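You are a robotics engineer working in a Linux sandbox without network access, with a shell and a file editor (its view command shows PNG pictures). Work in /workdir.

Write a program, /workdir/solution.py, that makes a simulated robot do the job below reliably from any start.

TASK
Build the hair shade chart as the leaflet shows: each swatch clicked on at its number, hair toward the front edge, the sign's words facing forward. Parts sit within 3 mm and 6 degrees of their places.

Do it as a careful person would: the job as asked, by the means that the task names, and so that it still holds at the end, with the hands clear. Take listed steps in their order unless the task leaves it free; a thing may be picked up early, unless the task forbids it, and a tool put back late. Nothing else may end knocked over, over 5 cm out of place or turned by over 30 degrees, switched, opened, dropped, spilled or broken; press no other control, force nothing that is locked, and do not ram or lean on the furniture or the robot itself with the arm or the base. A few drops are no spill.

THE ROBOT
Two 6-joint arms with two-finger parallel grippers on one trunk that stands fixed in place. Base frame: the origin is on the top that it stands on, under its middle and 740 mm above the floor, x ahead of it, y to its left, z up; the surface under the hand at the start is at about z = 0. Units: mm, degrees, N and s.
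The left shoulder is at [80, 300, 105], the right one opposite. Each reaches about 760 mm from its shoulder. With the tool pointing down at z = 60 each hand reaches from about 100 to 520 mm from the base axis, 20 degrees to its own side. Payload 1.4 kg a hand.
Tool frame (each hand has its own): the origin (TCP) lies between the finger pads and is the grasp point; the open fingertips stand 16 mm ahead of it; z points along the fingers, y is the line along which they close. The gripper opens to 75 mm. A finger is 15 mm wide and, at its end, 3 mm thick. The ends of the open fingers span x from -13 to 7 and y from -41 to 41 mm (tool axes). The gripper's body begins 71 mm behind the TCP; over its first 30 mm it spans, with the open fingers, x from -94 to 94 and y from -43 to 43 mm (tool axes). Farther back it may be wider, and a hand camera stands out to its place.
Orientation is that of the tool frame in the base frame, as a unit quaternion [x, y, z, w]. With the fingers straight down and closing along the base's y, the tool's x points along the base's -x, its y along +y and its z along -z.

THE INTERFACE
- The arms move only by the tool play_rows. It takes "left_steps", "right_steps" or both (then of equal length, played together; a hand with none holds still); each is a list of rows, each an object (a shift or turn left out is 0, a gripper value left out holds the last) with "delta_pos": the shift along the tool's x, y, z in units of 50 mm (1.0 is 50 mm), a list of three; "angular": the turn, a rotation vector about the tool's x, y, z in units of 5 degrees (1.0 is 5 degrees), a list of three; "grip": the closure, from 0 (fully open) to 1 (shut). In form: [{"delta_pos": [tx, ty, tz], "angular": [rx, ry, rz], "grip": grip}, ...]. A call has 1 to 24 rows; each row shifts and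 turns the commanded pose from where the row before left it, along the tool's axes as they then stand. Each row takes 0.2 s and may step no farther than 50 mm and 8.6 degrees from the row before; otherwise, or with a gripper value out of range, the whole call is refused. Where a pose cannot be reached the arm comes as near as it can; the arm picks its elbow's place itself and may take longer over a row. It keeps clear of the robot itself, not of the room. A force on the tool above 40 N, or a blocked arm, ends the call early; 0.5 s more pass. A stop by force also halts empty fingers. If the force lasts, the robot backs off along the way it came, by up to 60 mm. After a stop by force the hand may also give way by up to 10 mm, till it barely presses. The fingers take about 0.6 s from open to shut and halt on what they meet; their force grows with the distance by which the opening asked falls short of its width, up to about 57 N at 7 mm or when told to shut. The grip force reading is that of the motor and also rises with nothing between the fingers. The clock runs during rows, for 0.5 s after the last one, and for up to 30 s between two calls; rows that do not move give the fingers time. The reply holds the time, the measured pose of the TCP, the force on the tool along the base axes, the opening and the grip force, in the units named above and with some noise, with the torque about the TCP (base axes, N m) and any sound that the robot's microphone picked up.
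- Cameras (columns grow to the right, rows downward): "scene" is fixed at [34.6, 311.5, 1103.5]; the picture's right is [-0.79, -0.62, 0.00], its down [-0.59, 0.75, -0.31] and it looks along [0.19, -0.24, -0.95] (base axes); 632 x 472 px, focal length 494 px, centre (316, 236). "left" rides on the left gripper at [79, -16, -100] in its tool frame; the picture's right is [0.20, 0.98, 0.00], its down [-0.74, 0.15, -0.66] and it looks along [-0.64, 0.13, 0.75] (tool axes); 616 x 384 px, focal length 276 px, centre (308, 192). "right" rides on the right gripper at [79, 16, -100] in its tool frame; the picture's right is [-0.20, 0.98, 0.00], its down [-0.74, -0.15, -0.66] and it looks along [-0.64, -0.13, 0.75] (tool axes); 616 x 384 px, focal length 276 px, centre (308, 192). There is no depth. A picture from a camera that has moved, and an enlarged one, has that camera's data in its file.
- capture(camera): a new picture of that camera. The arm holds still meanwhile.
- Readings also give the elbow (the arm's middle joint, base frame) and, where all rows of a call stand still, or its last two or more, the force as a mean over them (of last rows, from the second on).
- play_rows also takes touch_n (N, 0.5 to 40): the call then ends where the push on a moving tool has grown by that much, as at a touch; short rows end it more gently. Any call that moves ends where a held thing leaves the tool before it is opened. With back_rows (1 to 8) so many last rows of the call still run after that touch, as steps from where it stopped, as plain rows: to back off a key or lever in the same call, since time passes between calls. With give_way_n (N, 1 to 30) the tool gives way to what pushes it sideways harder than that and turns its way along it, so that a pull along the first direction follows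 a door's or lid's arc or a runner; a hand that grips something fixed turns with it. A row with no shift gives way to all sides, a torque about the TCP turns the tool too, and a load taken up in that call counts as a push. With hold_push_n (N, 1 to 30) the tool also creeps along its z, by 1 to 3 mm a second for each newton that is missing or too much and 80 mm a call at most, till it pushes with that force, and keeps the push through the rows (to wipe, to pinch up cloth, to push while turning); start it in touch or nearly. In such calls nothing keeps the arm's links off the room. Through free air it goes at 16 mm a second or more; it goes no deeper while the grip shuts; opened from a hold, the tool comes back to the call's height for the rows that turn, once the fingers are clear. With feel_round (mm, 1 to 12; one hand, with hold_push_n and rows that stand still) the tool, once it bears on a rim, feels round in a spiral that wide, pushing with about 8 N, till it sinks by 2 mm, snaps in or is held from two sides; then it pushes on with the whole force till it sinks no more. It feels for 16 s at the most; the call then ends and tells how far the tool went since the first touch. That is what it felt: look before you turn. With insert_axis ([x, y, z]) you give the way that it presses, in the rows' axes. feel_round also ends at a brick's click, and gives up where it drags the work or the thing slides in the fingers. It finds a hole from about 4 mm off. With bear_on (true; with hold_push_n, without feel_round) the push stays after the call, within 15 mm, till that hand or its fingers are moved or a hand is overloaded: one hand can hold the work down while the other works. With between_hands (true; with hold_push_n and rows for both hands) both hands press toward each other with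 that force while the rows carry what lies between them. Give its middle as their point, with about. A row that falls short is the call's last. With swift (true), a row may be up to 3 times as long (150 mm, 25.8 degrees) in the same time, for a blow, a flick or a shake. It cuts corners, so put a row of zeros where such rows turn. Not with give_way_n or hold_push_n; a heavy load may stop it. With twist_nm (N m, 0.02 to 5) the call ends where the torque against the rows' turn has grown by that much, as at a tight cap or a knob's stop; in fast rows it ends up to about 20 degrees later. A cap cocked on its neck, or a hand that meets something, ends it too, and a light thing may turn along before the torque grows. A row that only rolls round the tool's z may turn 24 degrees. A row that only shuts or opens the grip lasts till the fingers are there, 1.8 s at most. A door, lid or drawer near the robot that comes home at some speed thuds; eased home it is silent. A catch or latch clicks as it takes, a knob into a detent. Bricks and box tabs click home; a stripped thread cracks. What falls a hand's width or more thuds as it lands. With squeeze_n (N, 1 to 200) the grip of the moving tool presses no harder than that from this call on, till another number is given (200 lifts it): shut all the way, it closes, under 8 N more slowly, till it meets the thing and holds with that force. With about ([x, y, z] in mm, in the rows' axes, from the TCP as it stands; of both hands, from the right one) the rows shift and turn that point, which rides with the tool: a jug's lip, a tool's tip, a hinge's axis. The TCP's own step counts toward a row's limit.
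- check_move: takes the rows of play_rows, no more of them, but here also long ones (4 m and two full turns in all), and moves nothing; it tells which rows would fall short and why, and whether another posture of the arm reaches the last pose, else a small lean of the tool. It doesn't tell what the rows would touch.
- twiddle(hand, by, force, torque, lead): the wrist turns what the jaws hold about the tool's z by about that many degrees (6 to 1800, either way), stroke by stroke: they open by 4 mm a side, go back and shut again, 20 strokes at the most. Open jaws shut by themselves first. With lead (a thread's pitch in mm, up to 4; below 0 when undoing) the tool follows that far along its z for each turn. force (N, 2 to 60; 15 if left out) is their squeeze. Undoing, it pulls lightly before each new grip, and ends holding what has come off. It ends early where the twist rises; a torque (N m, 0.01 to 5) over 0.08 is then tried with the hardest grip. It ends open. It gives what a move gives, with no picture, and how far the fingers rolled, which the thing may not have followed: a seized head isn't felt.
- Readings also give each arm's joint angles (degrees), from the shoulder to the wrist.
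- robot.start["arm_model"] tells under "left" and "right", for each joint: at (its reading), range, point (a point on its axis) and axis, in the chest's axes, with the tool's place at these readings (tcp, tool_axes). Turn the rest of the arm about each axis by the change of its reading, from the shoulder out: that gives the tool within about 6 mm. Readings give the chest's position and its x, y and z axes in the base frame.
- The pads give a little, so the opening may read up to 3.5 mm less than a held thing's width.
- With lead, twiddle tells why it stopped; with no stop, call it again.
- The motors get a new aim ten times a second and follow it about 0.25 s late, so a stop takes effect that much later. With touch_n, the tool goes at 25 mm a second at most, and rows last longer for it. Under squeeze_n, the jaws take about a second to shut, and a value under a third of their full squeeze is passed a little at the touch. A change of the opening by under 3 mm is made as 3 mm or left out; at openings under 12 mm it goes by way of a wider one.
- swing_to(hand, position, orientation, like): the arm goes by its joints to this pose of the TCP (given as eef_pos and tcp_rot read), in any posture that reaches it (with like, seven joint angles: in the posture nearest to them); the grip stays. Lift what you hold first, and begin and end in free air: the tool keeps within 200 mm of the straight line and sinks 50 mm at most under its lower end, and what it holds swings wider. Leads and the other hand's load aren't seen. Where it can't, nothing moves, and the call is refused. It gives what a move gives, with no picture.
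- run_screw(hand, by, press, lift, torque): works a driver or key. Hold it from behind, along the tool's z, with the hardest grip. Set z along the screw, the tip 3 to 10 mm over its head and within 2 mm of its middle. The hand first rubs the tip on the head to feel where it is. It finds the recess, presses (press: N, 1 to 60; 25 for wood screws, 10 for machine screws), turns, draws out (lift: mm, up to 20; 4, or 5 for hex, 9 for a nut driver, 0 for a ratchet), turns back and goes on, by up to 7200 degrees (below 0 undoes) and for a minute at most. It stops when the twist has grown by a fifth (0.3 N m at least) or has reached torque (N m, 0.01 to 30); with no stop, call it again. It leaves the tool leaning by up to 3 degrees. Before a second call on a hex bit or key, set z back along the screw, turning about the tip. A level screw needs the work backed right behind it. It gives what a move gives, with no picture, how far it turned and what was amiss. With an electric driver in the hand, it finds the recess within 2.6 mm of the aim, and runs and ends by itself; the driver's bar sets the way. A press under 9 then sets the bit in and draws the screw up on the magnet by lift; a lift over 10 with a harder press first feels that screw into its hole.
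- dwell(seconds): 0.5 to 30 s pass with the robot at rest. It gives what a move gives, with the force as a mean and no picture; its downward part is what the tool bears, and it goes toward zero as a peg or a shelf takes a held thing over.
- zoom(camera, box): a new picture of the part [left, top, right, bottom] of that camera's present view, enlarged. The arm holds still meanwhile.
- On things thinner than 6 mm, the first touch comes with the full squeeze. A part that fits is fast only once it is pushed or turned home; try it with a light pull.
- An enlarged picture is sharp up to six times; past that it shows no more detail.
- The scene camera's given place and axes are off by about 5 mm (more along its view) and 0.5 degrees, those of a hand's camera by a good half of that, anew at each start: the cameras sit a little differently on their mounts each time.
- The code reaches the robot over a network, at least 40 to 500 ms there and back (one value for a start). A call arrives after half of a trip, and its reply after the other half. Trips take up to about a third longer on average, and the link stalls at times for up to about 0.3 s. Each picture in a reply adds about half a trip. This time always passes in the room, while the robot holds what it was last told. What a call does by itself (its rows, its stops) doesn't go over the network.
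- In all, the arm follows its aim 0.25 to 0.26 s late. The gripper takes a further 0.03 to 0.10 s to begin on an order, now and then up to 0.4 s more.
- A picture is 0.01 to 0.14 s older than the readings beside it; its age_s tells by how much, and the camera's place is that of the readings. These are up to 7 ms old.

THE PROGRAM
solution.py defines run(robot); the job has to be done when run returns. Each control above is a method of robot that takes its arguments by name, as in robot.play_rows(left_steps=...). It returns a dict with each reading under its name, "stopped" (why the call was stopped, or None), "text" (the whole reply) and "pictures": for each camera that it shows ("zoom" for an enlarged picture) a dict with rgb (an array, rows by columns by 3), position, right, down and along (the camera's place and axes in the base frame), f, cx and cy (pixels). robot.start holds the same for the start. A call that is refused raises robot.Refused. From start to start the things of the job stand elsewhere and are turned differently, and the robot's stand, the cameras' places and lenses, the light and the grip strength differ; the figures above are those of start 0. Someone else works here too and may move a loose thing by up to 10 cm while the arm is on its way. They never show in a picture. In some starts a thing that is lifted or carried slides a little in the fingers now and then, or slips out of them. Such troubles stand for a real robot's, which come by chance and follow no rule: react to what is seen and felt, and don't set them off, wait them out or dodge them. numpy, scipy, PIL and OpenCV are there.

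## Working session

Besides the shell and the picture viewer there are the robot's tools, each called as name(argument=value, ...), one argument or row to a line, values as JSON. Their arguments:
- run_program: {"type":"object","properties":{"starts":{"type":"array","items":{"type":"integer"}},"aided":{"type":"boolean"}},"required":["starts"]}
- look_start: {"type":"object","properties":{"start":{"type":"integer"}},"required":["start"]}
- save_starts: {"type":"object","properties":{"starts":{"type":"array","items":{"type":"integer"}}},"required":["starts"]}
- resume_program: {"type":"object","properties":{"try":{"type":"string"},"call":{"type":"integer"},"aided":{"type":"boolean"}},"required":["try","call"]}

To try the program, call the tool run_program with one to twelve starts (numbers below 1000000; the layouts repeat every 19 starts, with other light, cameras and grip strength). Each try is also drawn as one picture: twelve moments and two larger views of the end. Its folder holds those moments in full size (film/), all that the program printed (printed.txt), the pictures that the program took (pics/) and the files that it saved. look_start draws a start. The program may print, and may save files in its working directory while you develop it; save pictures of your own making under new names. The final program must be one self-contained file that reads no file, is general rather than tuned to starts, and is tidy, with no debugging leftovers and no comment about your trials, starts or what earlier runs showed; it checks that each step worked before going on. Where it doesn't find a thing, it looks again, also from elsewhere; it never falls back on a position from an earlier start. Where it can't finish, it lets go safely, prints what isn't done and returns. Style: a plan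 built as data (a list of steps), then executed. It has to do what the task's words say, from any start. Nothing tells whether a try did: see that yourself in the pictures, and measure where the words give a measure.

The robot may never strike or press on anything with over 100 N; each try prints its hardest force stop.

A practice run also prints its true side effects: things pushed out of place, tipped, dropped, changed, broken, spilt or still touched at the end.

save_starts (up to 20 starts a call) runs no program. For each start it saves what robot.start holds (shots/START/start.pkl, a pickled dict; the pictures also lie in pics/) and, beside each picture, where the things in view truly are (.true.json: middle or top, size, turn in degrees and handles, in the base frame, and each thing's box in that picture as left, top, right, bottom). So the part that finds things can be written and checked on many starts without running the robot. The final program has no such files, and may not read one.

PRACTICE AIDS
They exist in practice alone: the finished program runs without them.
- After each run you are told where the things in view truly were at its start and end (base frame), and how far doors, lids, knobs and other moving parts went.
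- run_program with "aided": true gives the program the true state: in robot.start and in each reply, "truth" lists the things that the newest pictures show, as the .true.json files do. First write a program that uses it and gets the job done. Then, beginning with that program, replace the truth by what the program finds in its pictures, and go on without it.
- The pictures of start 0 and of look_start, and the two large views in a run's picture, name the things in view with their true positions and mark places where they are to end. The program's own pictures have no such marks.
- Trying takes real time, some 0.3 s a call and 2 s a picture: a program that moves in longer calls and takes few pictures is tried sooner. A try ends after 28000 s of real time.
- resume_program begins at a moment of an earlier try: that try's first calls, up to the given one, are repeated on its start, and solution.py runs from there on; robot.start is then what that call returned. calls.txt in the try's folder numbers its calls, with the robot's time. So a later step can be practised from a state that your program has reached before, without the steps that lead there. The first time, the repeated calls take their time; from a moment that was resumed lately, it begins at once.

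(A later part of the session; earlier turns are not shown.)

View /workdir/v/a.jpg

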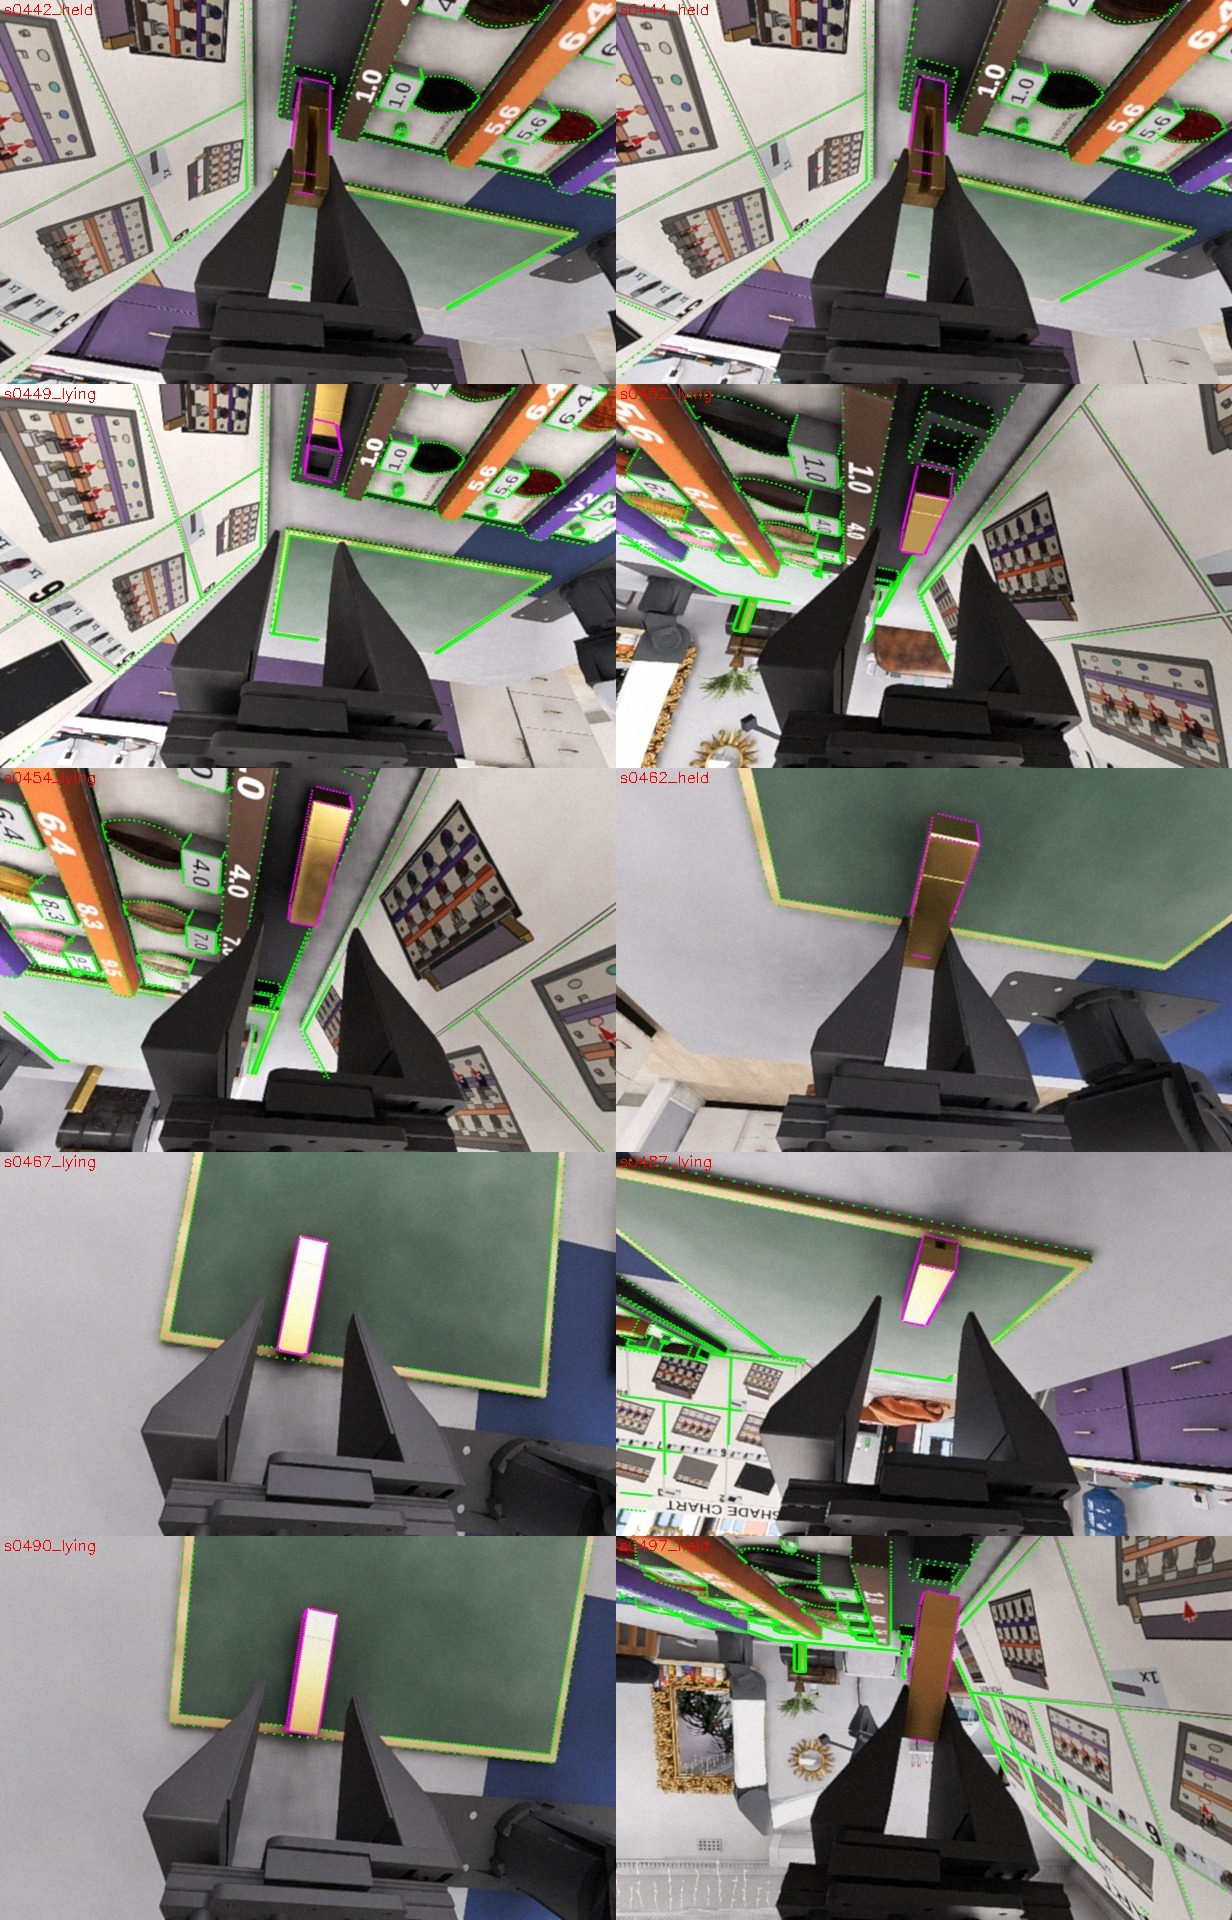

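```bash
cd /workdir && for d in runs/02[3-9]_* runs/03*; do [ -f $d/out.txt ] && awk -v d=${d:5} '/in hand/{h=$0} /slid\?/{s=$0; getline; f=($0~/SLID/)?"SLID":"    "; sub(/.*\] \[/,"[",h); sub(/ +slid\? /," ",s); print f, d, s, "was", h}' $d/out.txt; done | grep -v 033_start925553 | cut -c1-170 > /tmp/s.txt; grep -c . /tmp/s.txt; grep "^SLID" /tmp/s.txt; grep -v "^SLID" /tmp/s.txt | grep post | tail -25
```

```text
110
SLID 023_start101 484 1085 right post [-5.36 -1.05 8.5 0.33 3.76 0.44] [0.65 0.66 0.27] was [0.53 0.55 0.35]
SLID 023_start101 540 1235 right post [-4.47 -0.78 5.02 0.74 4.01 0.34] [0.58 0.61 0.34] was [0.5 0.5 0.35]
SLID 023_start102 644 1299 sign [-0.39 -0.26 -3.09 -0.28 9.85 0.31] [0.35 0.67 0. ] was [0.31 0.51 0. ]
SLID 025_start105 87 216 right post [-10.28 0.39 4.31 0.01 5.75 -0.01] [0.45 0.69 0.17] was [0.22 0.4 0.35]
SLID 029_start220022 333 686 swatch B1 [-0.43 -0.02 0.88 0.02 3.9 -0.07] [0.44 0.68 0.06] was [ 0.47 0.58 -0.12]
SLID 031_start137 468 931 right post [-4.81 -0.6 3.45 0.39 -1.07 0.04] [0.55 0.72 0.35] was [0.5 0.62 0.35]
SLID 031_start151 466 1036 left post [-3.52 1.24 4.96 -0.92 2.29 -0.28] [0.6 0.66 0.35] was [0.49 0.54 0.35]
SLID 031_start151 528 1196 left post [-3.69 1.1 4.13 -0.81 3.31 -0.38] [0.54 0.68 0.2 ] was [0.49 0.53 0.26]
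SLID 032_start160 345 783 swatch B1 [ 0.58 -0.34 0.34 0.04 4.55 0.09] [0.27 0.66 0.3 ] was [0.3 0.6 0.05]
SLID 034_start925553 474 1288 right post [ 9.5 0.72 15.12 0.69 -1.6 -0.15] [0.63 0.6 0.35] was [0.53 0.51 0. ]
SLID 034_start925553 476 1292 right post [-0.23 -0.82 6.84 1.03 -4.48 0.01] [0.87 0.65 0. ] was [0.63 0.58 0.12]
SLID 034_start925553 519 1396 right post [-3.87 -0.21 3.62 0.1 -6.15 0.04] [0.41 0.83 0.17] was [0.36 0.23 0.17]
SLID 036_start19503 442 949 left post [ 0.48 0.38 10.1 0.08 2.24 0.06] [0.47 0.61 0.7 ] was [0.48 0.59 0.32]
SLID 036_start19503 444 952 left post [-2.91 2.25 22.63 -0.81 -4.06 -0.14] [0.75 0.65 0.7 ] was [0.45 0.56 0.5 ]
SLID 036_start19503 462 1016 left post [-0.07 1.8 9.77 -0.69 4.47 0.05] [ 0.76 0.72 -0. ] was [0.71 0.59 0. ]
     023_start60 534 1232 right post [-0.52 -0.36 1.54 0.24 0.95 0.08] [0.54 0.58 0.35] was [0.53 0.6 0.35]
     023_start60 536 1236 right post [-0.83 -0.3 0.69 -0.04 1.63 0.04] [0.55 0.59 0.35] was [0.54 0.58 0.35]
     024_start102 50 126 left post [-3.25 -0.66 4.17 0.29 0.95 0.47] [0.5 0.65 0.17] was [0.48 0.59 0.09]
     025_start60 107 278 right post [-2.3 -0.55 3.38 0.52 1.28 0.48] [0.53 0.69 0. ] was [0.5 0.6 0. ]
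     031_start143 426 848 left post [-1.4 0.25 2.73 -0.09 0.97 0.02] [0.58 0.62 0.35] was [0.57 0.6 0.32]
     031_start150 432 943 left post [-0.8 0.06 1.11 -0.01 0.93 -0.18] [0.51 0.6 0.35] was [0.51 0.61 0.35]
     031_start151 526 1192 left post [-1.05 0.36 0.3 -0.18 0.99 0.08] [0.44 0.59 0.25] was [0.44 0.59 0.26]
     031_start151 543 1231 right post [ 2.14 0.48 -2.02 -0.42 2.29 -0.14] [0.39 0.66 0.5 ] was [0.42 0.61 0.51]
     032_start154 400 1008 left post [-2.76 0.18 2.39 -0.11 2.2 -0.12] [0.56 0.62 0.35] was [0.54 0.56 0.35]
     032_start159 475 1059 right post [-1.12 -0.3 2.4 0.52 1. 0.02] [0.48 0.59 0. ] was [0.47 0.56 0. ]
     032_start160 555 1291 right post [-4.38 -0.84 6.03 0.77 2.03 0.29] [0.5 0.6 0.31] was [0.41 0.47 0.29]
     032_start160 557 1294 right post [-0.39 0.3 0.11 -0.02 -0.39 0.01] [0.42 0.52 0.32] was [0.42 0.54 0.32]
     032_start166 574 1184 right post [-2.68 -0.61 2.38 0.34 1.79 0.13] [0.43 0.63 0. ] was [0.41 0.58 0. ]
     034_start375417 455 1167 left post [-0.39 0.23 2.44 -0.16 0.51 -0. ] [0.58 0.62 0.35] was [0.58 0.61 0.35]
     034_start375417 457 1172 left post [-0.85 0.32 3.12 -0.12 0.74 -0.05] [0.58 0.67 0.35] was [0.57 0.62 0.35]
     034_start375417 472 1212 right post [-0.42 -1.55 14.67 1.19 -4.83 0.17] [0.56 0.69 0. ] was [0.43 0.57 0.09]
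     034_start555628 410 861 left post [ 0.79 -0.02 -1.12 -0.25 -0.09 0. ] [0.54 0.64 0.35] was [0.57 0.62 0.35]
     034_start555628 412 865 left post [-0.38 0.28 0.64 -0.35 0.63 -0.01] [0.58 0.61 0.35] was [0.57 0.62 0.35]
     034_start925553 529 1418 right post [-1.63 -0.19 1.2 0.04 1.84 0.2 ] [0.58 0.65 0.35] was [0.53 0.62 0.35]
     034_start925553 531 1422 right post [-2.03 -0.25 1.64 0.31 2.06 0.06] [0.57 0.64 0.35] was [0.54 0.55 0.35]
     034_start926039 429 909 left post [ 2.66 -0.42 -1.75 -0.44 7.43 -0.53] [0.7 0.63 0.35] was [0.65 0.49 0.35]
     035_start383411 452 962 right post [-1.49 -0.02 1.04 -0.18 2.02 0.3 ] [0.59 0.63 0.35] was [0.57 0.61 0.35]
     035_start995931 434 880 left post [-1.72 -0. 0.86 -0.03 2.13 -0.04] [0.53 0.54 0.35] was [0.53 0.52 0.35]
     035_start995931 436 884 left post [-2.05 0.09 1.27 -0.13 2.01 -0.07] [0.53 0.55 0.35] was [0.53 0.54 0.35]
     036_start19503 526 1159 right post [ 1.23 -0.93 11.59 0.35 -6.8 0.14] [0.58 0.68 0. ] was [0.47 0.61 0.17]
```

```bash
cd /workdir && sed -n 15,28p dev/lib.py && cat src/c_view.py
```

```text
def tile(ims,cols):
    h=max(i.shape[0] for i in ims); w=max(i.shape[1] for i in ims)
    M=np.zeros((h*((len(ims)+cols-1)//cols),w*cols,3),np.uint8)
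    for k,i in enumerate(ims): M[k//cols*h:k//cols*h+i.shape[0],k%cols*w:k%cols*w+i.shape[1]]=i if i.ndim==3 else i[...,None]
    return M
def draw(v,parts,blockers=(),s=1,im=None,col=(0,255,0),text=None):
    if im is None:
        im=v.rgb.copy(); im[v.covered>0]=im[v.covered>0]//2+np.array([40,0,0],np.uint8)
        im=cv2.resize(im,None,fx=s,fy=s,interpolation=cv2.INTER_CUBIC if s>1 else cv2.INTER_AREA)
    if parts:
        P,D=v.outline(parts,blockers); uv=v.project(P)
        for u in uv[v.shows(uv)]: cv2.circle(im,tuple(int(x) for x in np.rint(((u+.5)*s-.5)*16)),12,col,-1,cv2.LINE_AA,4)
    if text: cv2.putText(im,text,(3,12),0,.45,(255,255,0))
    return im

# ---------------------------------------------------------------- pictures and edge fitting


def tones(rgb):
    """Lightness and two colour differences, on a log scale."""
    return np.log(rgb + 0.08) @ np.float32([[1 / 3, 1, 0], [1 / 3, -1, -1], [1 / 3, 0, 1]])


class View:
    """One picture with its camera's pose T and a mask of what the robot itself covers."""

    BINS = 8

    def __init__(self, pic):
        self.rgb = np.ascontiguousarray(pic["rgb"], np.uint8)
        self.f, self.c = float(pic["f"]), np.array([pic["cx"], pic["cy"]], float) - 0.5
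        U, _, V = np.linalg.svd(np.c_[pic["right"], pic["down"], pic["along"]])
        self.T = pose(U @ V, pic["position"])
        self.size = np.array(self.rgb.shape[1::-1])
        self.covered = np.zeros(self.rgb.shape[:2], np.uint8)
        self.soft = cv2.GaussianBlur(self.rgb.astype(np.float32), (0, 0), 0.7)
        bright = self.soft[::4, ::4].reshape(-1, 3)
        bright = bright[(bright.min(1) > 0.8 * bright.max(1)) & (bright.min(1) > 60) & (bright.max(1) < 250)]
        cast = np.median(bright / bright.mean(1, keepdims=True), 0) if len(bright) else np.ones(3)
        self.white = (cast * np.clip(np.percentile(self.soft[::4, ::4].min(2), 97), 180, 245)).astype(np.float32)
        self._edge_maps, self._likeness = None, {}

    def around(self, P, border=40):
        """The part of this view that shows some points."""
        uv = self.project(P)
        u0, v0 = np.clip(uv.min(0) - border, 0, self.size - 20).astype(int)
        u1, v1 = np.clip(uv.max(0) + border, (u0 + 20, v0 + 20), self.size).astype(int)
        part = copy.copy(self)
        part.rgb, part.soft, part.covered = (a[v0:v1, u0:u1].copy() for a in (self.rgb, self.soft, self.covered))
        part.c, part.size = self.c - (u0, v0), np.array([u1 - u0, v1 - v0])
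        part._edge_maps, part._likeness = None, {}
        return part

    def without(self, parts, grow=0):
        """This view with some (shape, pose) pairs masked."""
        rest = copy.copy(self)
        rest.covered = self.covered.copy()
        for shape, T in parts:
            for box in shape.boxes:
                rest.cover(app(T, grid(*box)), grow)
        return rest

    def project(self, P):
        Q = app(inv(self.T), P)
        return Q[..., :2] / np.maximum(Q[..., 2:], 5) * self.f + self.c

    def onto(self, uv, z):
        """Where pixels meet the level plane at height z."""
        uv = (np.asarray(uv, float) - self.c) / self.f
        d = np.concatenate([uv, np.ones_like(uv[..., :1])], -1) @ self.T[:3, :3].T
        return self.T[:3, 3] + d * (z - self.T[2, 3]) / d[..., 2:]

    def shows(self, uv, border=3):
        inside = ((uv > border) & (uv < self.size - 1 - border)).all(-1)
        ij = np.clip(np.rint(uv), 0, self.size - 1).astype(int)
        return inside & (self.covered[ij[..., 1], ij[..., 0]] == 0)

    def cover(self, P, grow=3):
        """Masks the convex hull of some points."""
        if app(inv(self.T), P)[:, 2].max() > 0:
            hull = cv2.convexHull(np.clip(self.project(P), -2e4, 2e4).astype(np.int32))
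            cv2.fillConvexPoly(self.covered, hull, 1)
            cv2.polylines(self.covered, [hull], True, 1, max(1, int(2 * grow)))

    def colours(self, uv, image=None):
        image = self.soft if image is None else image
        flat = np.clip(uv, -1e4, 1e4).astype(np.float32).reshape(-1, 2)
        count = len(flat)
        flat = np.resize(flat, (count // 1000 + 1, 1000, 2))
        out = cv2.remap(image, flat, None, cv2.INTER_LINEAR, borderMode=cv2.BORDER_REPLICATE)
        return out.reshape((-1,) + image.shape[2:])[:count].reshape(uv.shape[:-1] + image.shape[2:])

    def likeness(self, colour, scale):
        """How much each pixel looks like a colour, from 0 to 255. The scale is in pixels a millimetre.

        The colour of a small thing counts for less where it fills a wide area.
        """
        if colour not in self._likeness:
            pattern = {INK: self.inkiness, PAPER: self.paleness}.get(colour)
            like = pattern(scale) if pattern else cv2.GaussianBlur(self.tint(colour), (0, 0), 1.2 * scale)
            if colour not in (INK, PAPER, GOLD, WHITE, SLATE, GREEN):
                like *= np.minimum(1, 1.15 - cv2.blur(like, (int(70 * scale) + 1,) * 2))
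            self._likeness[colour] = np.uint8(255 * like)
        return self._likeness[colour]

    def inkiness(self, scale):
        """How much fine dark print on a light ground there is round each pixel."""
        grey = (self.soft / self.white).max(2)
        stroke, patch = (cv2.getStructuringElement(cv2.MORPH_ELLIPSE, (2 * int(r * scale) + 3,) * 2) for r in (1.8, 5.5))
        paper = cv2.morphologyEx(grey, cv2.MORPH_CLOSE, stroke)
        broad = cv2.morphologyEx(paper, cv2.MORPH_OPEN, patch) > 0.6
        return np.minimum(1, 12 * cv2.GaussianBlur(np.maximum(paper - grey - 0.03, 0) * broad, (0, 0), 2.5 * scale))

    def paleness(self, scale):
        """How much each pixel belongs to a light patch of a few fingers' width."""
        patch, ground = (cv2.morphologyEx(self.soft.min(2), cv2.MORPH_OPEN, np.ones((2 * int(r * scale) + 1,) * 2)) for r in (6, 38))
        return np.clip(0.2 + (patch - ground) / 20, 0, 1) * self.tint(WHITE)

    def tint(self, colour):
        """How near each pixel is to a colour. Gold mirrors its surroundings, so only its hue counts."""
        if "tones" not in self._likeness:
            self._likeness["tones"] = tones(self.soft / self.white)
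        seen = self._likeness["tones"]
        if colour == GOLD:
            red, yellow = seen[..., 1], -seen[..., 2]
            return np.clip((yellow - 0.05 - 1.3 * np.abs(red - 0.25 * yellow + 0.03)) / 0.13, 0, 1)
        light, a, b = tones(np.float32(colour))
        strength, hue = np.hypot(a, b), np.degrees(np.arctan2(b, a))
        spread = (0.3 + 0.15 * min(strength, 1), 0.06 + 0.36 * strength, 0.05 + 0.15 * strength)
        miss = (seen - np.float32([light, a, b])) @ np.float32(Rx(hue) / spread)
        return 1 / (1 + np.einsum("ijk,ijk->ij", miss, miss) / 6) ** 3

    def faces(self, T, points, normal):
        """How well (0 to 1) some points on a face of a part can be seen."""
        slant = unit(app(inv(T), self.T[:3, 3]) - points.mean(0)) @ normal
        return np.clip(4 * slant - 0.4, 0, 1) * self.shows(self.project(app(T, points))).mean()

    def reads(self, T, points, normal, darkness):
        """How well a face shows a print."""
        uv, weight = self.project(app(T, points)), self.faces(T, points, normal)
        seen = self.shows(uv)
        if weight < 0.2:
            return 0.0
        grey, darkness = self.colours(uv[seen]).mean(1), darkness[seen]
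        return weight * (unit(grey.mean() - grey) @ unit(darkness - darkness.mean()) - 0.3)

    def is_blank(self, T, points, normal):
        """How even a face is, from -1 to 1."""
        uv, weight = self.project(app(T, points)), self.faces(T, points, normal)
        return 0.0 if weight < 0.2 else weight * max(-1, 1 - 12 * np.log(self.colours(uv[self.shows(uv)]) + 15).std(0).max())

    def contrast(self, T, points, normal, aside):
        """How well some points of a face stand out from those on both sides of them."""
        mid, left, right = (np.log(self.colours(self.project(app(T, points + s * np.array(aside)))) + 15) for s in (0, 1, -1))
        step = np.median(np.minimum(norm(mid - left), norm(mid - right)) - 0.5 * norm(left - right))
        return self.faces(T, points, normal) * (np.clip(step / 0.5, 0, 1) - 0.3)

    def edge_maps(self):
        """For each direction, every pixel's distance to the nearest edge of that direction, in quarter pixels."""
        if self._edge_maps is None:
            image = 12 * np.sqrt(cv2.GaussianBlur(self.soft, (0, 0), 0.9) + 12)
            gx, gy = cv2.Sobel(image, cv2.CV_32F, 1, 0), cv2.Sobel(image, cv2.CV_32F, 0, 1)
            best = (gx ** 2 + gy ** 2).argmax(2)[..., None]
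            gx, gy = (np.take_along_axis(g, best, 2)[..., 0] for g in (gx, gy))
            thin = cv2.Canny((8 * gx).astype(np.int16), (8 * gy).astype(np.int16), 90, 170, L2gradient=True) > 0
            angle = np.arctan2(gy, gx) / np.pi * self.BINS
            half = self.BINS / 2
            blank = (np.uint8(~(thin & (np.abs((angle - k + half) % self.BINS - half) < 1.1))) for k in range(self.BINS))
            self._edge_maps = np.stack([cv2.convertScaleAbs(cv2.distanceTransform(b, cv2.DIST_L2, 3), alpha=4) for b in blank])
        return self._edge_maps

    def edge_gaps(self, uv, normal):
        """How far each pixel is from an edge that runs across its normal."""
        bins = np.rint(np.arctan2(normal[..., 1], normal[..., 0]) / np.pi * self.BINS).astype(int) % self.BINS
        ij = np.clip(np.rint(uv), 0, self.size - 1).astype(int)
        return self.edge_maps()[bins, ij[..., 1], ij[..., 0]] / 4

    def outline(self, parts, blockers=()):
        """Edge points and directions of (shape, pose) pairs that nothing hides."""
        eye, found = self.T[:3, 3], []
        for shape, T in parts:
            P, D, Q = shape.outline(app(inv(T), eye))
            found.append(np.c_[app(T, P), D @ T[:3, :3].T, app(T, Q)])
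        E = np.vstack(found)
        E = E[(np.abs(self.project(E[:, :3]) - self.size / 2) < self.size / 2 + 60).all(1)]
        for group, grow in ((parts, 0.0), (blockers, 1.5)):
            for shape, T in group:
                E = E[~shape.hides(app(inv(T), eye), app(inv(T), E[:, 6:]), grow)]
        return E[:, :3], E[:, 3:6]

    def normals(self, P, D):
        uv = self.project(P)
        along = unit(self.project(P + 0.1 * D) - uv)
        return uv, along[..., ::-1] * [-1, 1]

    def crossings(self, uv, normal, reach):
        """Offsets and strengths (0 to 1) of the edges met along each point's normal."""
        steps = np.arange(-reach - 2, reach + 3.0)
        along = normal[:, ::-1] * [1, -1]
        at = (uv[:, None, None] + steps[:, None, None] * normal[:, None, None]
              + np.array([-1.5, 0, 1.5])[:, None] * along[:, None, None])
        profile = self.colours(at).mean(2)
        slope = norm(profile[:, 2:] - profile[:, :-2])
        a, b, c = slope[:, :-2], slope[:, 1:-1], slope[:, 2:]
        peak = (b > a) & (b >= c)
        offset = steps[2:-2] + np.where(peak, 0.5 * (a - c) / np.minimum(a - 2 * b + c, -1e-6), 0)
        level = b ** 2 / (profile[:, 2:-2].mean(2) + 12)
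        return offset, peak * (level > 0.25) * level / (level + 1.5)


class Fit:
    """How far some parts must be moved (a world motion) to lie on the edges of the pictures."""

    def __init__(self, move, twist, score, count, cov):
        self.move, self.twist, self.score, self.count, self.cov = move, twist, score, count, cov


def refine(views, outlines, frame, sigma, twist, widths=(4.0, 2.5, 1.5, 1.0, 0.8)):
    """Draws outlines onto edges. The twist is taken in the frame and held near zero by sigma."""
    prior, back = np.diag(1 / np.maximum(sigma, 1e-3) ** 2), inv(frame)
    twist, H, hits, count = np.array(twist, float), prior, 0.0, 0
    for width in widths:
        move, rows = frame @ from_twist(twist) @ back, []
        centre = app(move, frame[:3, 3])
        for view, (P, D) in zip(views, outlines):
            P = app(move, P)
            uv, normal = view.normals(P, D @ move[:3, :3].T)
            ok = view.shows(uv)
            if ok.sum() < 4:
                continue
            P, uv, normal = P[ok], uv[ok], normal[ok]
            Q = app(inv(view.T), P)
            pull = np.c_[normal, -(normal * Q[:, :2]).sum(1) / Q[:, 2]] * view.f / Q[:, 2:] @ view.T[:3, :3].T
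            J = np.c_[pull @ frame[:3, :3], np.radians(np.cross(P - centre, pull) @ frame[:3, :3])]
            rows.append((J, np.maximum(width, (norm(D[ok]) - 1) * view.f / Q[:, 2]), *view.crossings(uv, normal, int(2.5 * width + 2))))
        if not rows:
            return Fit(np.eye(4), np.zeros(6), 0.0, 0, np.linalg.inv(prior))
        J, slack, offset, strength = (np.concatenate(column) for column in zip(*rows))
        step, index = np.zeros(6), np.arange(len(J))
        for _ in range(4):
            miss = offset - (J @ step)[:, None]
            weight = strength * np.exp(-0.5 * (miss / slack[:, None]) ** 2)
            pick = weight.argmax(1)
            w = weight[index, pick] / (1.5 * slack) ** 2
            H = J.T @ (J * w[:, None]) + prior
            step = np.linalg.solve(H, J.T @ (w * offset[index, pick]) - prior @ twist)
        twist += step
        hits, count = weight[index, pick].sum(), len(J)
    return Fit(frame @ from_twist(twist) @ back, twist, hits / max(count, 1), count, np.linalg.inv(H))


def fit(views, parts, frame, sigma, blockers=(), tries=1500, keep=6):
    """Searches the motions that sigma allows for the one that best lays the parts on the edges."""
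    sigma, back = np.array(sigma, float), inv(frame)
    outlines = [view.outline(parts, blockers) for view in views]
    rng = np.random.default_rng(0)
    probes = []
    for view, (P, D) in zip(views, outlines):
        uv, normal = view.normals(P, D)
        some = rng.permutation(np.flatnonzero(view.shows(uv)))[:160]
        probes.append((view, app(back, P[some]), normal[some]))

    def rate(twists, width):
        turns = Rotation.from_rotvec(twists[:, 3:], degrees=True).as_matrix()
        total = np.zeros(len(twists))
        for view, P, normal in probes:
            uv = view.project(app(frame, P @ turns.transpose(0, 2, 1) + twists[:, None, :3]))
            total += np.where(view.shows(uv), np.maximum(0, 1 - view.edge_gaps(uv, normal) / width), 0.2).sum(1)
        return total

    seeds = [np.zeros(6)]
    if tries:
        twists = rng.normal(size=(tries, 6)) * sigma
        marks = np.concatenate([rate(some, 10) for some in np.array_split(twists, tries // 2000 + 1)])
        twists = twists[np.argsort(-marks)[:3 * keep]]
        for spread, width in ((0.4, 8), (0.25, 6), (0.15, 4)):
            brood = twists[:, None] + spread * sigma * rng.normal(size=(len(twists), 30, 6))
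            brood[:, 0] = twists
            marks = rate(brood.reshape(-1, 6), width).reshape(len(twists), -1)
            twists = brood[np.arange(len(twists)), marks.argmax(1)][np.argsort(-marks.max(1))]
        seeds += list(twists[:keep])
    fits = [refine(views, outlines, frame, sigma, seed) for seed in seeds]
    most = max(f.count for f in fits)
    best = max(fits, key=lambda f: (f.score * f.count + 0.25 * (most - f.count)) / max(most, 1)
               - 0.002 * ((f.twist / np.maximum(sigma, 1e-3)) ** 2).sum())
    moved = [(shape, best.move @ T) for shape, T in parts]
    outlines = [(app(inv(best.move), P), D @ best.move[:3, :3])
                for P, D in (view.outline(moved, blockers) for view in views)]
    return refine(views, outlines, frame, sigma, best.twist, (2.0, 1.2, 0.8, 0.8))


def stitch(whole, tiles, scale):
    """Joins enlarged pictures of one camera into a single large one, in the tones of the whole picture."""
    height, width = (int(n * scale) for n in whole["rgb"].shape[:2])
    coarse = cv2.resize(np.asarray(whole["rgb"], np.uint8), (width, height), interpolation=cv2.INTER_CUBIC)
    out = dict(whole, rgb=coarse.copy(), f=whole["f"] * scale, cx=whole["cx"] * scale, cy=whole["cy"] * scale)
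    for pic in tiles:
        k = out["f"] / pic["f"]
        M = np.array([[k, 0, out["cx"] - 0.5 - k * (pic["cx"] - 3.5)], [0, k, out["cy"] - 0.5 - k * (pic["cy"] - 3.5)]])
        rgb = np.asarray(pic["rgb"], np.uint8)[3:-3, 3:-3]
        same = cv2.warpAffine(coarse, M, rgb.shape[1::-1], flags=cv2.WARP_INVERSE_MAP, borderMode=cv2.BORDER_REPLICATE)
        wanted, found = (cv2.blur(cv2.blur(np.float32(image), (81, 81)), (81, 81)) + 1 for image in (same, rgb))
        cv2.warpAffine(np.uint8(np.clip(rgb * wanted / found, 0, 255)), M, (width, height), out["rgb"], borderMode=cv2.BORDER_TRANSPARENT)
    return out
```

```bash
cd /workdir && ls && ls runs | tail -20 && wc -l src/*.py && cat mk.sh && free -g
```

```text
__pycache__
dev
keep
mk.sh
mont.py
pics
runs
shots
solution.py
src
start0
v
033_start923204
033_start925553
034_start375417
034_start555628
034_start615200
034_start885291
034_start925553
034_start926039
035_start241451
035_start30016
035_start383411
035_start408954
035_start943297
035_start995931
036_start116857
036_start19503
036_start373220
036_start428279
036_start44956
036_start91676
    92 src/a_geom.py
    95 src/b_shapes.py
   291 src/c_view.py
   292 src/d_parts.py
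   175 src/e_find.py
   321 src/f_arm.py
   240 src/g_plan.py
   213 src/h_eyes.py
   323 src/i_job.py
  2042 total
#!/bin/bash
# dev build: mk.sh tail.py
cd /workdir; cat src/*.py dev/wrap.py dev/$1 > solution.py; python -m py_compile solution.py
               total        used        free      shared  buff/cache   available
Mem:               3           0           3           0           0           3
Swap:              0           0           0
```

```bash
cd /workdir && cat src/h_eyes.py
```

```text
# ---------------------------------------------------------------- looking


def around(point, radius):
    return np.clip(point[:2] + radius * np.array([[-1], [1]]), *TABLE)


class Eyes:
    """Keeps the world up to date from the scene camera and the hands' cameras."""

    def __init__(self, link, arms, world):
        self.link, self.arms, self.world = link, arms, world
        self.levelling = None

    def scene_view(self):
        """An enlarged picture of the table from the scene camera, with the arms masked."""
        view = self.link.view("scene", zoom=3)
        if self.levelling is not None:
            view.T = self.levelling @ view.T
        for arm in self.arms:
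            arm.mask(view, arm.q)
        return view.around(grid(*TABLE.T, [0, 80]))

    def find(self, view, thing, area):
        """Looks for a better sighting of something that stands on the bare table."""
        seen = search(view, thing, area, Relief([]), self.world.shapes(self.world.parts), keep=15)
        note("  find", thing.name, seen.T[:3, 3], round(yaw_of(seen.T)), round(tilt_of(seen.T)), np.array([seen.paint, seen.edges, seen.shown, seen.evidence]))  #D
        if seen.evidence > thing.evidence:
            thing.seen_at(seen)

    def find_doubtful(self, view, area):
        """Looks for all that is in doubt: first the trays beside the base and the leaflet behind it, then the parts."""
        world = self.world
        places = app(world.base.T, np.array([(0, 320, 0), (0, -320, 0), (265, 0, 0)]))
        for fixture, place, radius in zip(world.fixtures, places, (110, 110, (40, 160))):
            if fixture.evidence < 0 and area[0, 1] < place[1] < area[1, 1]:
                self.find(view, fixture, around(place, radius))
        self.hunt(view, [part for part in world.parts if part in world.doubtful()], area)

    def hunt(self, view, parts, area):
        """Looks for better sightings of some parts. Each is masked for the rest of the search: the best first, the plain posts last."""
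        world, floor, sightings = self.world, self.world.floor(), dict.fromkeys(parts)
        known = [part for part in world.parts if part not in parts and part.evidence >= 0]
        misleading = (Swatch, Post) if all(isinstance(part, (Post, Sign)) for part in parts) else (Swatch, Post, Sign, Leaflet)
        view = view.without(world.shapes([thing for thing in [world.leaflet, *known] if isinstance(thing, misleading)]))
        while sightings:
            sightings = {part: seen or search(view, part, area, floor, world.shapes(known)) for part, seen in sightings.items()}
            part = max(sightings, key=lambda part: (not isinstance(part, Post), sightings[part].evidence))
            seen = sightings.pop(part)
            note("  hunt", part.name, seen.T[:3, 3], round(yaw_of(seen.T)), round(tilt_of(seen.T)), np.array([seen.paint, seen.edges, seen.marks, seen.evidence]))  #D
            if seen.evidence > part.evidence:
                part.clues = []
                part.seen_at(seen)
            if seen.evidence >= 0 and isinstance(part, misleading):
                view = view.without(world.shapes([part]))
                for other, rival in sightings.items():
                    if not view.shows(view.project(app(rival.T, other.shape.boxes.mean(2)))).all():
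                        sightings[other] = None if gap(rival.T, seen.T)[0] < 100 else rival
        world.untangle()

    def review(self, view):
        """Refits the trays and loose parts of which a hand has a good view, and dismisses those that it doesn't show."""
        world = self.world
        for thing in world.trays + world.loose():
            if thing.T is None or unit(view.T[:3, 3] - thing.T[:3, 3])[2] < 0.7 or view.shows(view.project(thing.core())).mean() < 0.6:
                continue
            standing = [part for part in world.parts if not isinstance(part, Strip) or thing in world.trays]
            seen = Sighting(view, thing, thing.T, (2, 2, 0, 0, 0, 1.5), world.shapes(standing, thing))
            note("  review", thing.name, seen.fit.twist, np.array([seen.paint, seen.edges, seen.marks, seen.shown]), thing.T[:3, 3])  #D
            if seen.score < thing.disproof and seen.shown > 0.35:
                thing.dismiss()
            elif seen.evidence > thing.evidence:
                thing.seen_at(seen)

    def confirm(self, view, thing):
        """Whether the scene camera shows a thing, or shows it as well as before. A loose thing's pose follows if it has crept."""
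        seen = Sighting(view, thing, thing.T, (2, 2, 0, 0, 0, 1.5), self.world.shapes(self.world.parts, thing))
        note("  confirm", thing.name, seen.fit.twist, np.array([seen.paint, seen.edges, seen.marks]))  #D
        (T, score), thing.glimpse = thing.glimpse, (thing.T, seen.score)
        there = seen.score > (thing.proof_seated if thing.seated else thing.proof - 0.15)
        if there and not thing.seated and max(gap(seen.T, thing.T)) > 2.5:
            thing.T = seen.T
        return there or max(gap(T, thing.T)) < 5 and seen.score > score - 0.2

    def check_chart(self, view):
        """Follows the base if it has moved, and takes back the seats of parts that aren't seen in them."""
        world, base = self.world, self.world.base
        near, far = (fit([view], world.shapes(world.chart()), base.T, (reach, reach, 0, 0, 0, turn), tries=tries)
                     for reach, turn, tries in ((3, 1, 1500), (55, 10, 40000)))
        note("  chart", near.twist, round(near.score, 2), near.count, far.twist, round(far.score, 2))  #D
        base.T = (far if far.score > near.score + 0.1 else near).move @ base.T
        for part in world.chart()[1:]:
            part.T = world.seat(part)
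        for part in world.chart()[1:]:
            part.seated = self.confirm(view, part)

    def hideout(self, arm):
        """The joint angles at which an arm hides least of the table from the scene camera."""
        def hidden(q):
            view = View(self.link.robot.start["pictures"]["scene"])
            arm.mask(view, q)
            crowded = norm(arm.chain.fk(q)[:3, 3] - view.T[:3, 3]) < 300
            return np.round(crowded - view.shows(view.project(grid(*np.linspace((170, -450), (550, 530), 25).T, [0]))).mean(), 2)

        return min(HIDEOUTS, key=hidden)

    def level(self, view):
        """Finds the base, and corrects the scene camera's height and tilt by its known size."""
        base, eye = self.world.base, shift(*view.T[:3, 3])
        self.find(view, base, TABLE)
        if base.T is None:
            raise Setback("the base is not to be seen")
        ray = unit((base.T - eye)[:3, 3])
        seen = max((Sighting(view, base, shift(*depth * ray) @ base.T, (2, 2, 2, 0.4, 0.4, 0.7)) for depth in range(-45, 46, 3)),
                   key=lambda seen: seen.edges)
        error = to_twist(inv(eye) @ seen.T @ inv(base.T) @ eye) * (0, 0, 1, 1, 1, 0)
        note("  level", error)  #D
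        self.levelling = eye @ inv(eye @ from_twist(error))
        view.T = self.levelling @ view.T
        T = from_twist(to_twist(self.levelling @ seen.T) * (1, 1, 0, 0, 0, 1))
        base.seen_at(Sighting(view, base, T, (2, 2, 0, 0, 0, 1.5)))
        self.find(view, base, around(T[:3, 3], 130))

    def survey(self):
        """Finds everything from the scene camera."""
        world, view = self.world, self.scene_view()
        (self.level if self.levelling is None else self.check_chart)(view)
        for thing in world.trays + [part for part in world.loose() if not world.in_place(part)]:
            if thing.T is not None and not self.confirm(view, thing):
                thing.evidence = min(thing.evidence, UNCONFIRMED)
        self.find_doubtful(view, TABLE)
        snap("survey", view.around(grid(*TABLE.T, [0])), world.shapes())  #D

    def look(self, arm, at_chart=False):
        """Takes a picture with a hand's camera, and learns from known things in it where the hand truly is."""
        arm.fix = np.eye(4)
        world, view, tool = self.world, arm.view(), arm.tool
        for other in self.arms:
            if other.held and other is not arm:
                other.mask(view, other.q)
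        behind = view.without([(arm.held.shape, tool @ arm.hold)] if arm.held else [], 3)
        landmarks = world.chart() if at_chart else world.landmarks()
        others = world.shapes([part for part in world.parts if part not in landmarks], arm.held)
        sigma = np.sqrt(np.diag(arm.correction.doubt(arm.q))) + (0.8, 0.8, 0.8, 0.2, 0.2, 0.2)
        rough = norm(sigma[:3]) > 9
        for widen in (1, 1.5 if rough else 2.5):
            reach = widen * norm(sigma[:3])
            found = fit([behind], world.shapes(landmarks, arm.held), tool, widen * sigma, others, int(400 + 60 * reach ** 2), int(3 + reach / 4))
            note("  look", arm.hand, at_chart, found.twist, "sigma", widen * sigma, round(found.score, 2), found.count)  #D
            view.placed = found.score > (0.45 if rough else 0.3) + 1 / np.sqrt(found.count + 1)
            if view.placed:
                tool = inv(found.move) @ tool
                arm.correction.learn(arm.q, tool, found.cov)
                arm.fix = inv(arm.correction.tool(arm.q)) @ tool
                break
        view.T = arm.tool @ arm.mount
        return view

    def examine(self, view, thing):
        """Refines a loose thing's pose from a hand's view, or finds it nearby. It may prove to be another of its kind."""
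        world, floor, believed = self.world, self.world.floor(), thing.T
        record("lying", self, view, thing)  #D
        outline = app(believed, thing.shape.corners)
        sink, lean = (0.8, 1) if np.ptp(np.r_[floor.under(outline), floor.under(outline, 4)]) < 1 else (2.5, 3)
        sigma, others = np.array([2.5, 2.5, sink, lean, lean, 2.5]), world.shapes([world.base] + world.parts, thing)
        thing.evidence, held_out = UNSEEN, any(arm.held is thing for arm in self.arms)
        for widen, sharp in ((1, 0.44 if held_out else 0.56), (2.2, 0.7)):
            seen = Sighting(view, thing, believed, widen * sigma, others, tries=int(1000 * widen))
            note("  lying", thing.name, seen.fit.twist, np.array([seen.paint, seen.edges, seen.marks]))  #D
            if seen.edges + 0.25 * seen.evidence > sharp:
                seen = max([seen] + [Sighting(view, thing, seen.T @ step, sigma, others) for step in thing.repeats],
                           key=lambda seen: seen.score)
                kin = [part for part in world.loose() if type(part) is type(thing)]
                likest = max(kin, key=lambda part: sum(seen.looks_like(part)) + 0.15 * (part is thing))
                likest.seen_at(seen)
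                likest.evidence = 0
                break
        else:
            thing.dismiss()
        snap("lying", view, world.shapes(without=thing), [(thing.shape, seen.T)])  #D
        if thing.small and (thing.evidence < 0 or gap(believed, seen.T)[0] > 5):
            self.hunt(view, [thing], around(believed[:3, 3], 130))
        if thing.evidence == UNSEEN:
            thing.lose()
        if thing.evidence < 0:
            raise Setback("it is not where it seemed to be")

    def in_hand(self, view, arm, held_up=False):
        """Refines how the held thing sits between the fingers. If it looks amiss or is held up, it may have slid down or swung."""
        thing, tool = arm.held, arm.tool
        record("held", self, view, thing, arm)  #D
        T, axes = tool @ arm.first_hold, tool @ shift(*PINCH)

        def merit(slid):
            x, y, z = (slid.T @ inv(T) @ axes - axes)[:3, 3]
            return slid.score - 0.06 * max(0, norm([x, y, max(z, 0)]) - 2)

        seen = Sighting(view, thing, T, (1.5, 0.5, 1, 0.4, 1, 0.4), axes=axes)
        note("  in hand", thing.name, seen.fit.twist, np.array([seen.paint, seen.edges, seen.marks]))  #D
        if held_up or seen.edges < 0.62:
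            slid = max((Sighting(view, thing, shift(z=-z) @ T, (3, 0.5, 4, 0.5, 10, 0.5), axes=axes, tries=1000) for z in (0, 8, 18)),
                       key=merit)
            note("  slid?", thing.name, to_twist(inv(axes) @ slid.T @ inv(T) @ axes), np.array([slid.paint, slid.edges, slid.marks]))  #D
            if merit(slid) > seen.score + (0.15 if thing.small else 0.09):
                seen, arm.first_hold = slid, inv(tool) @ slid.T
                note("  SLID")  #D
        snap("held", view, self.world.shapes(without=thing), [(thing.shape, seen.T)])  #D
        if seen.edges < 0.35:
            raise Setback("it is not seen between the fingers")
        arm.hold = inv(tool) @ seen.T
        spy(arm, "held")  #D
```

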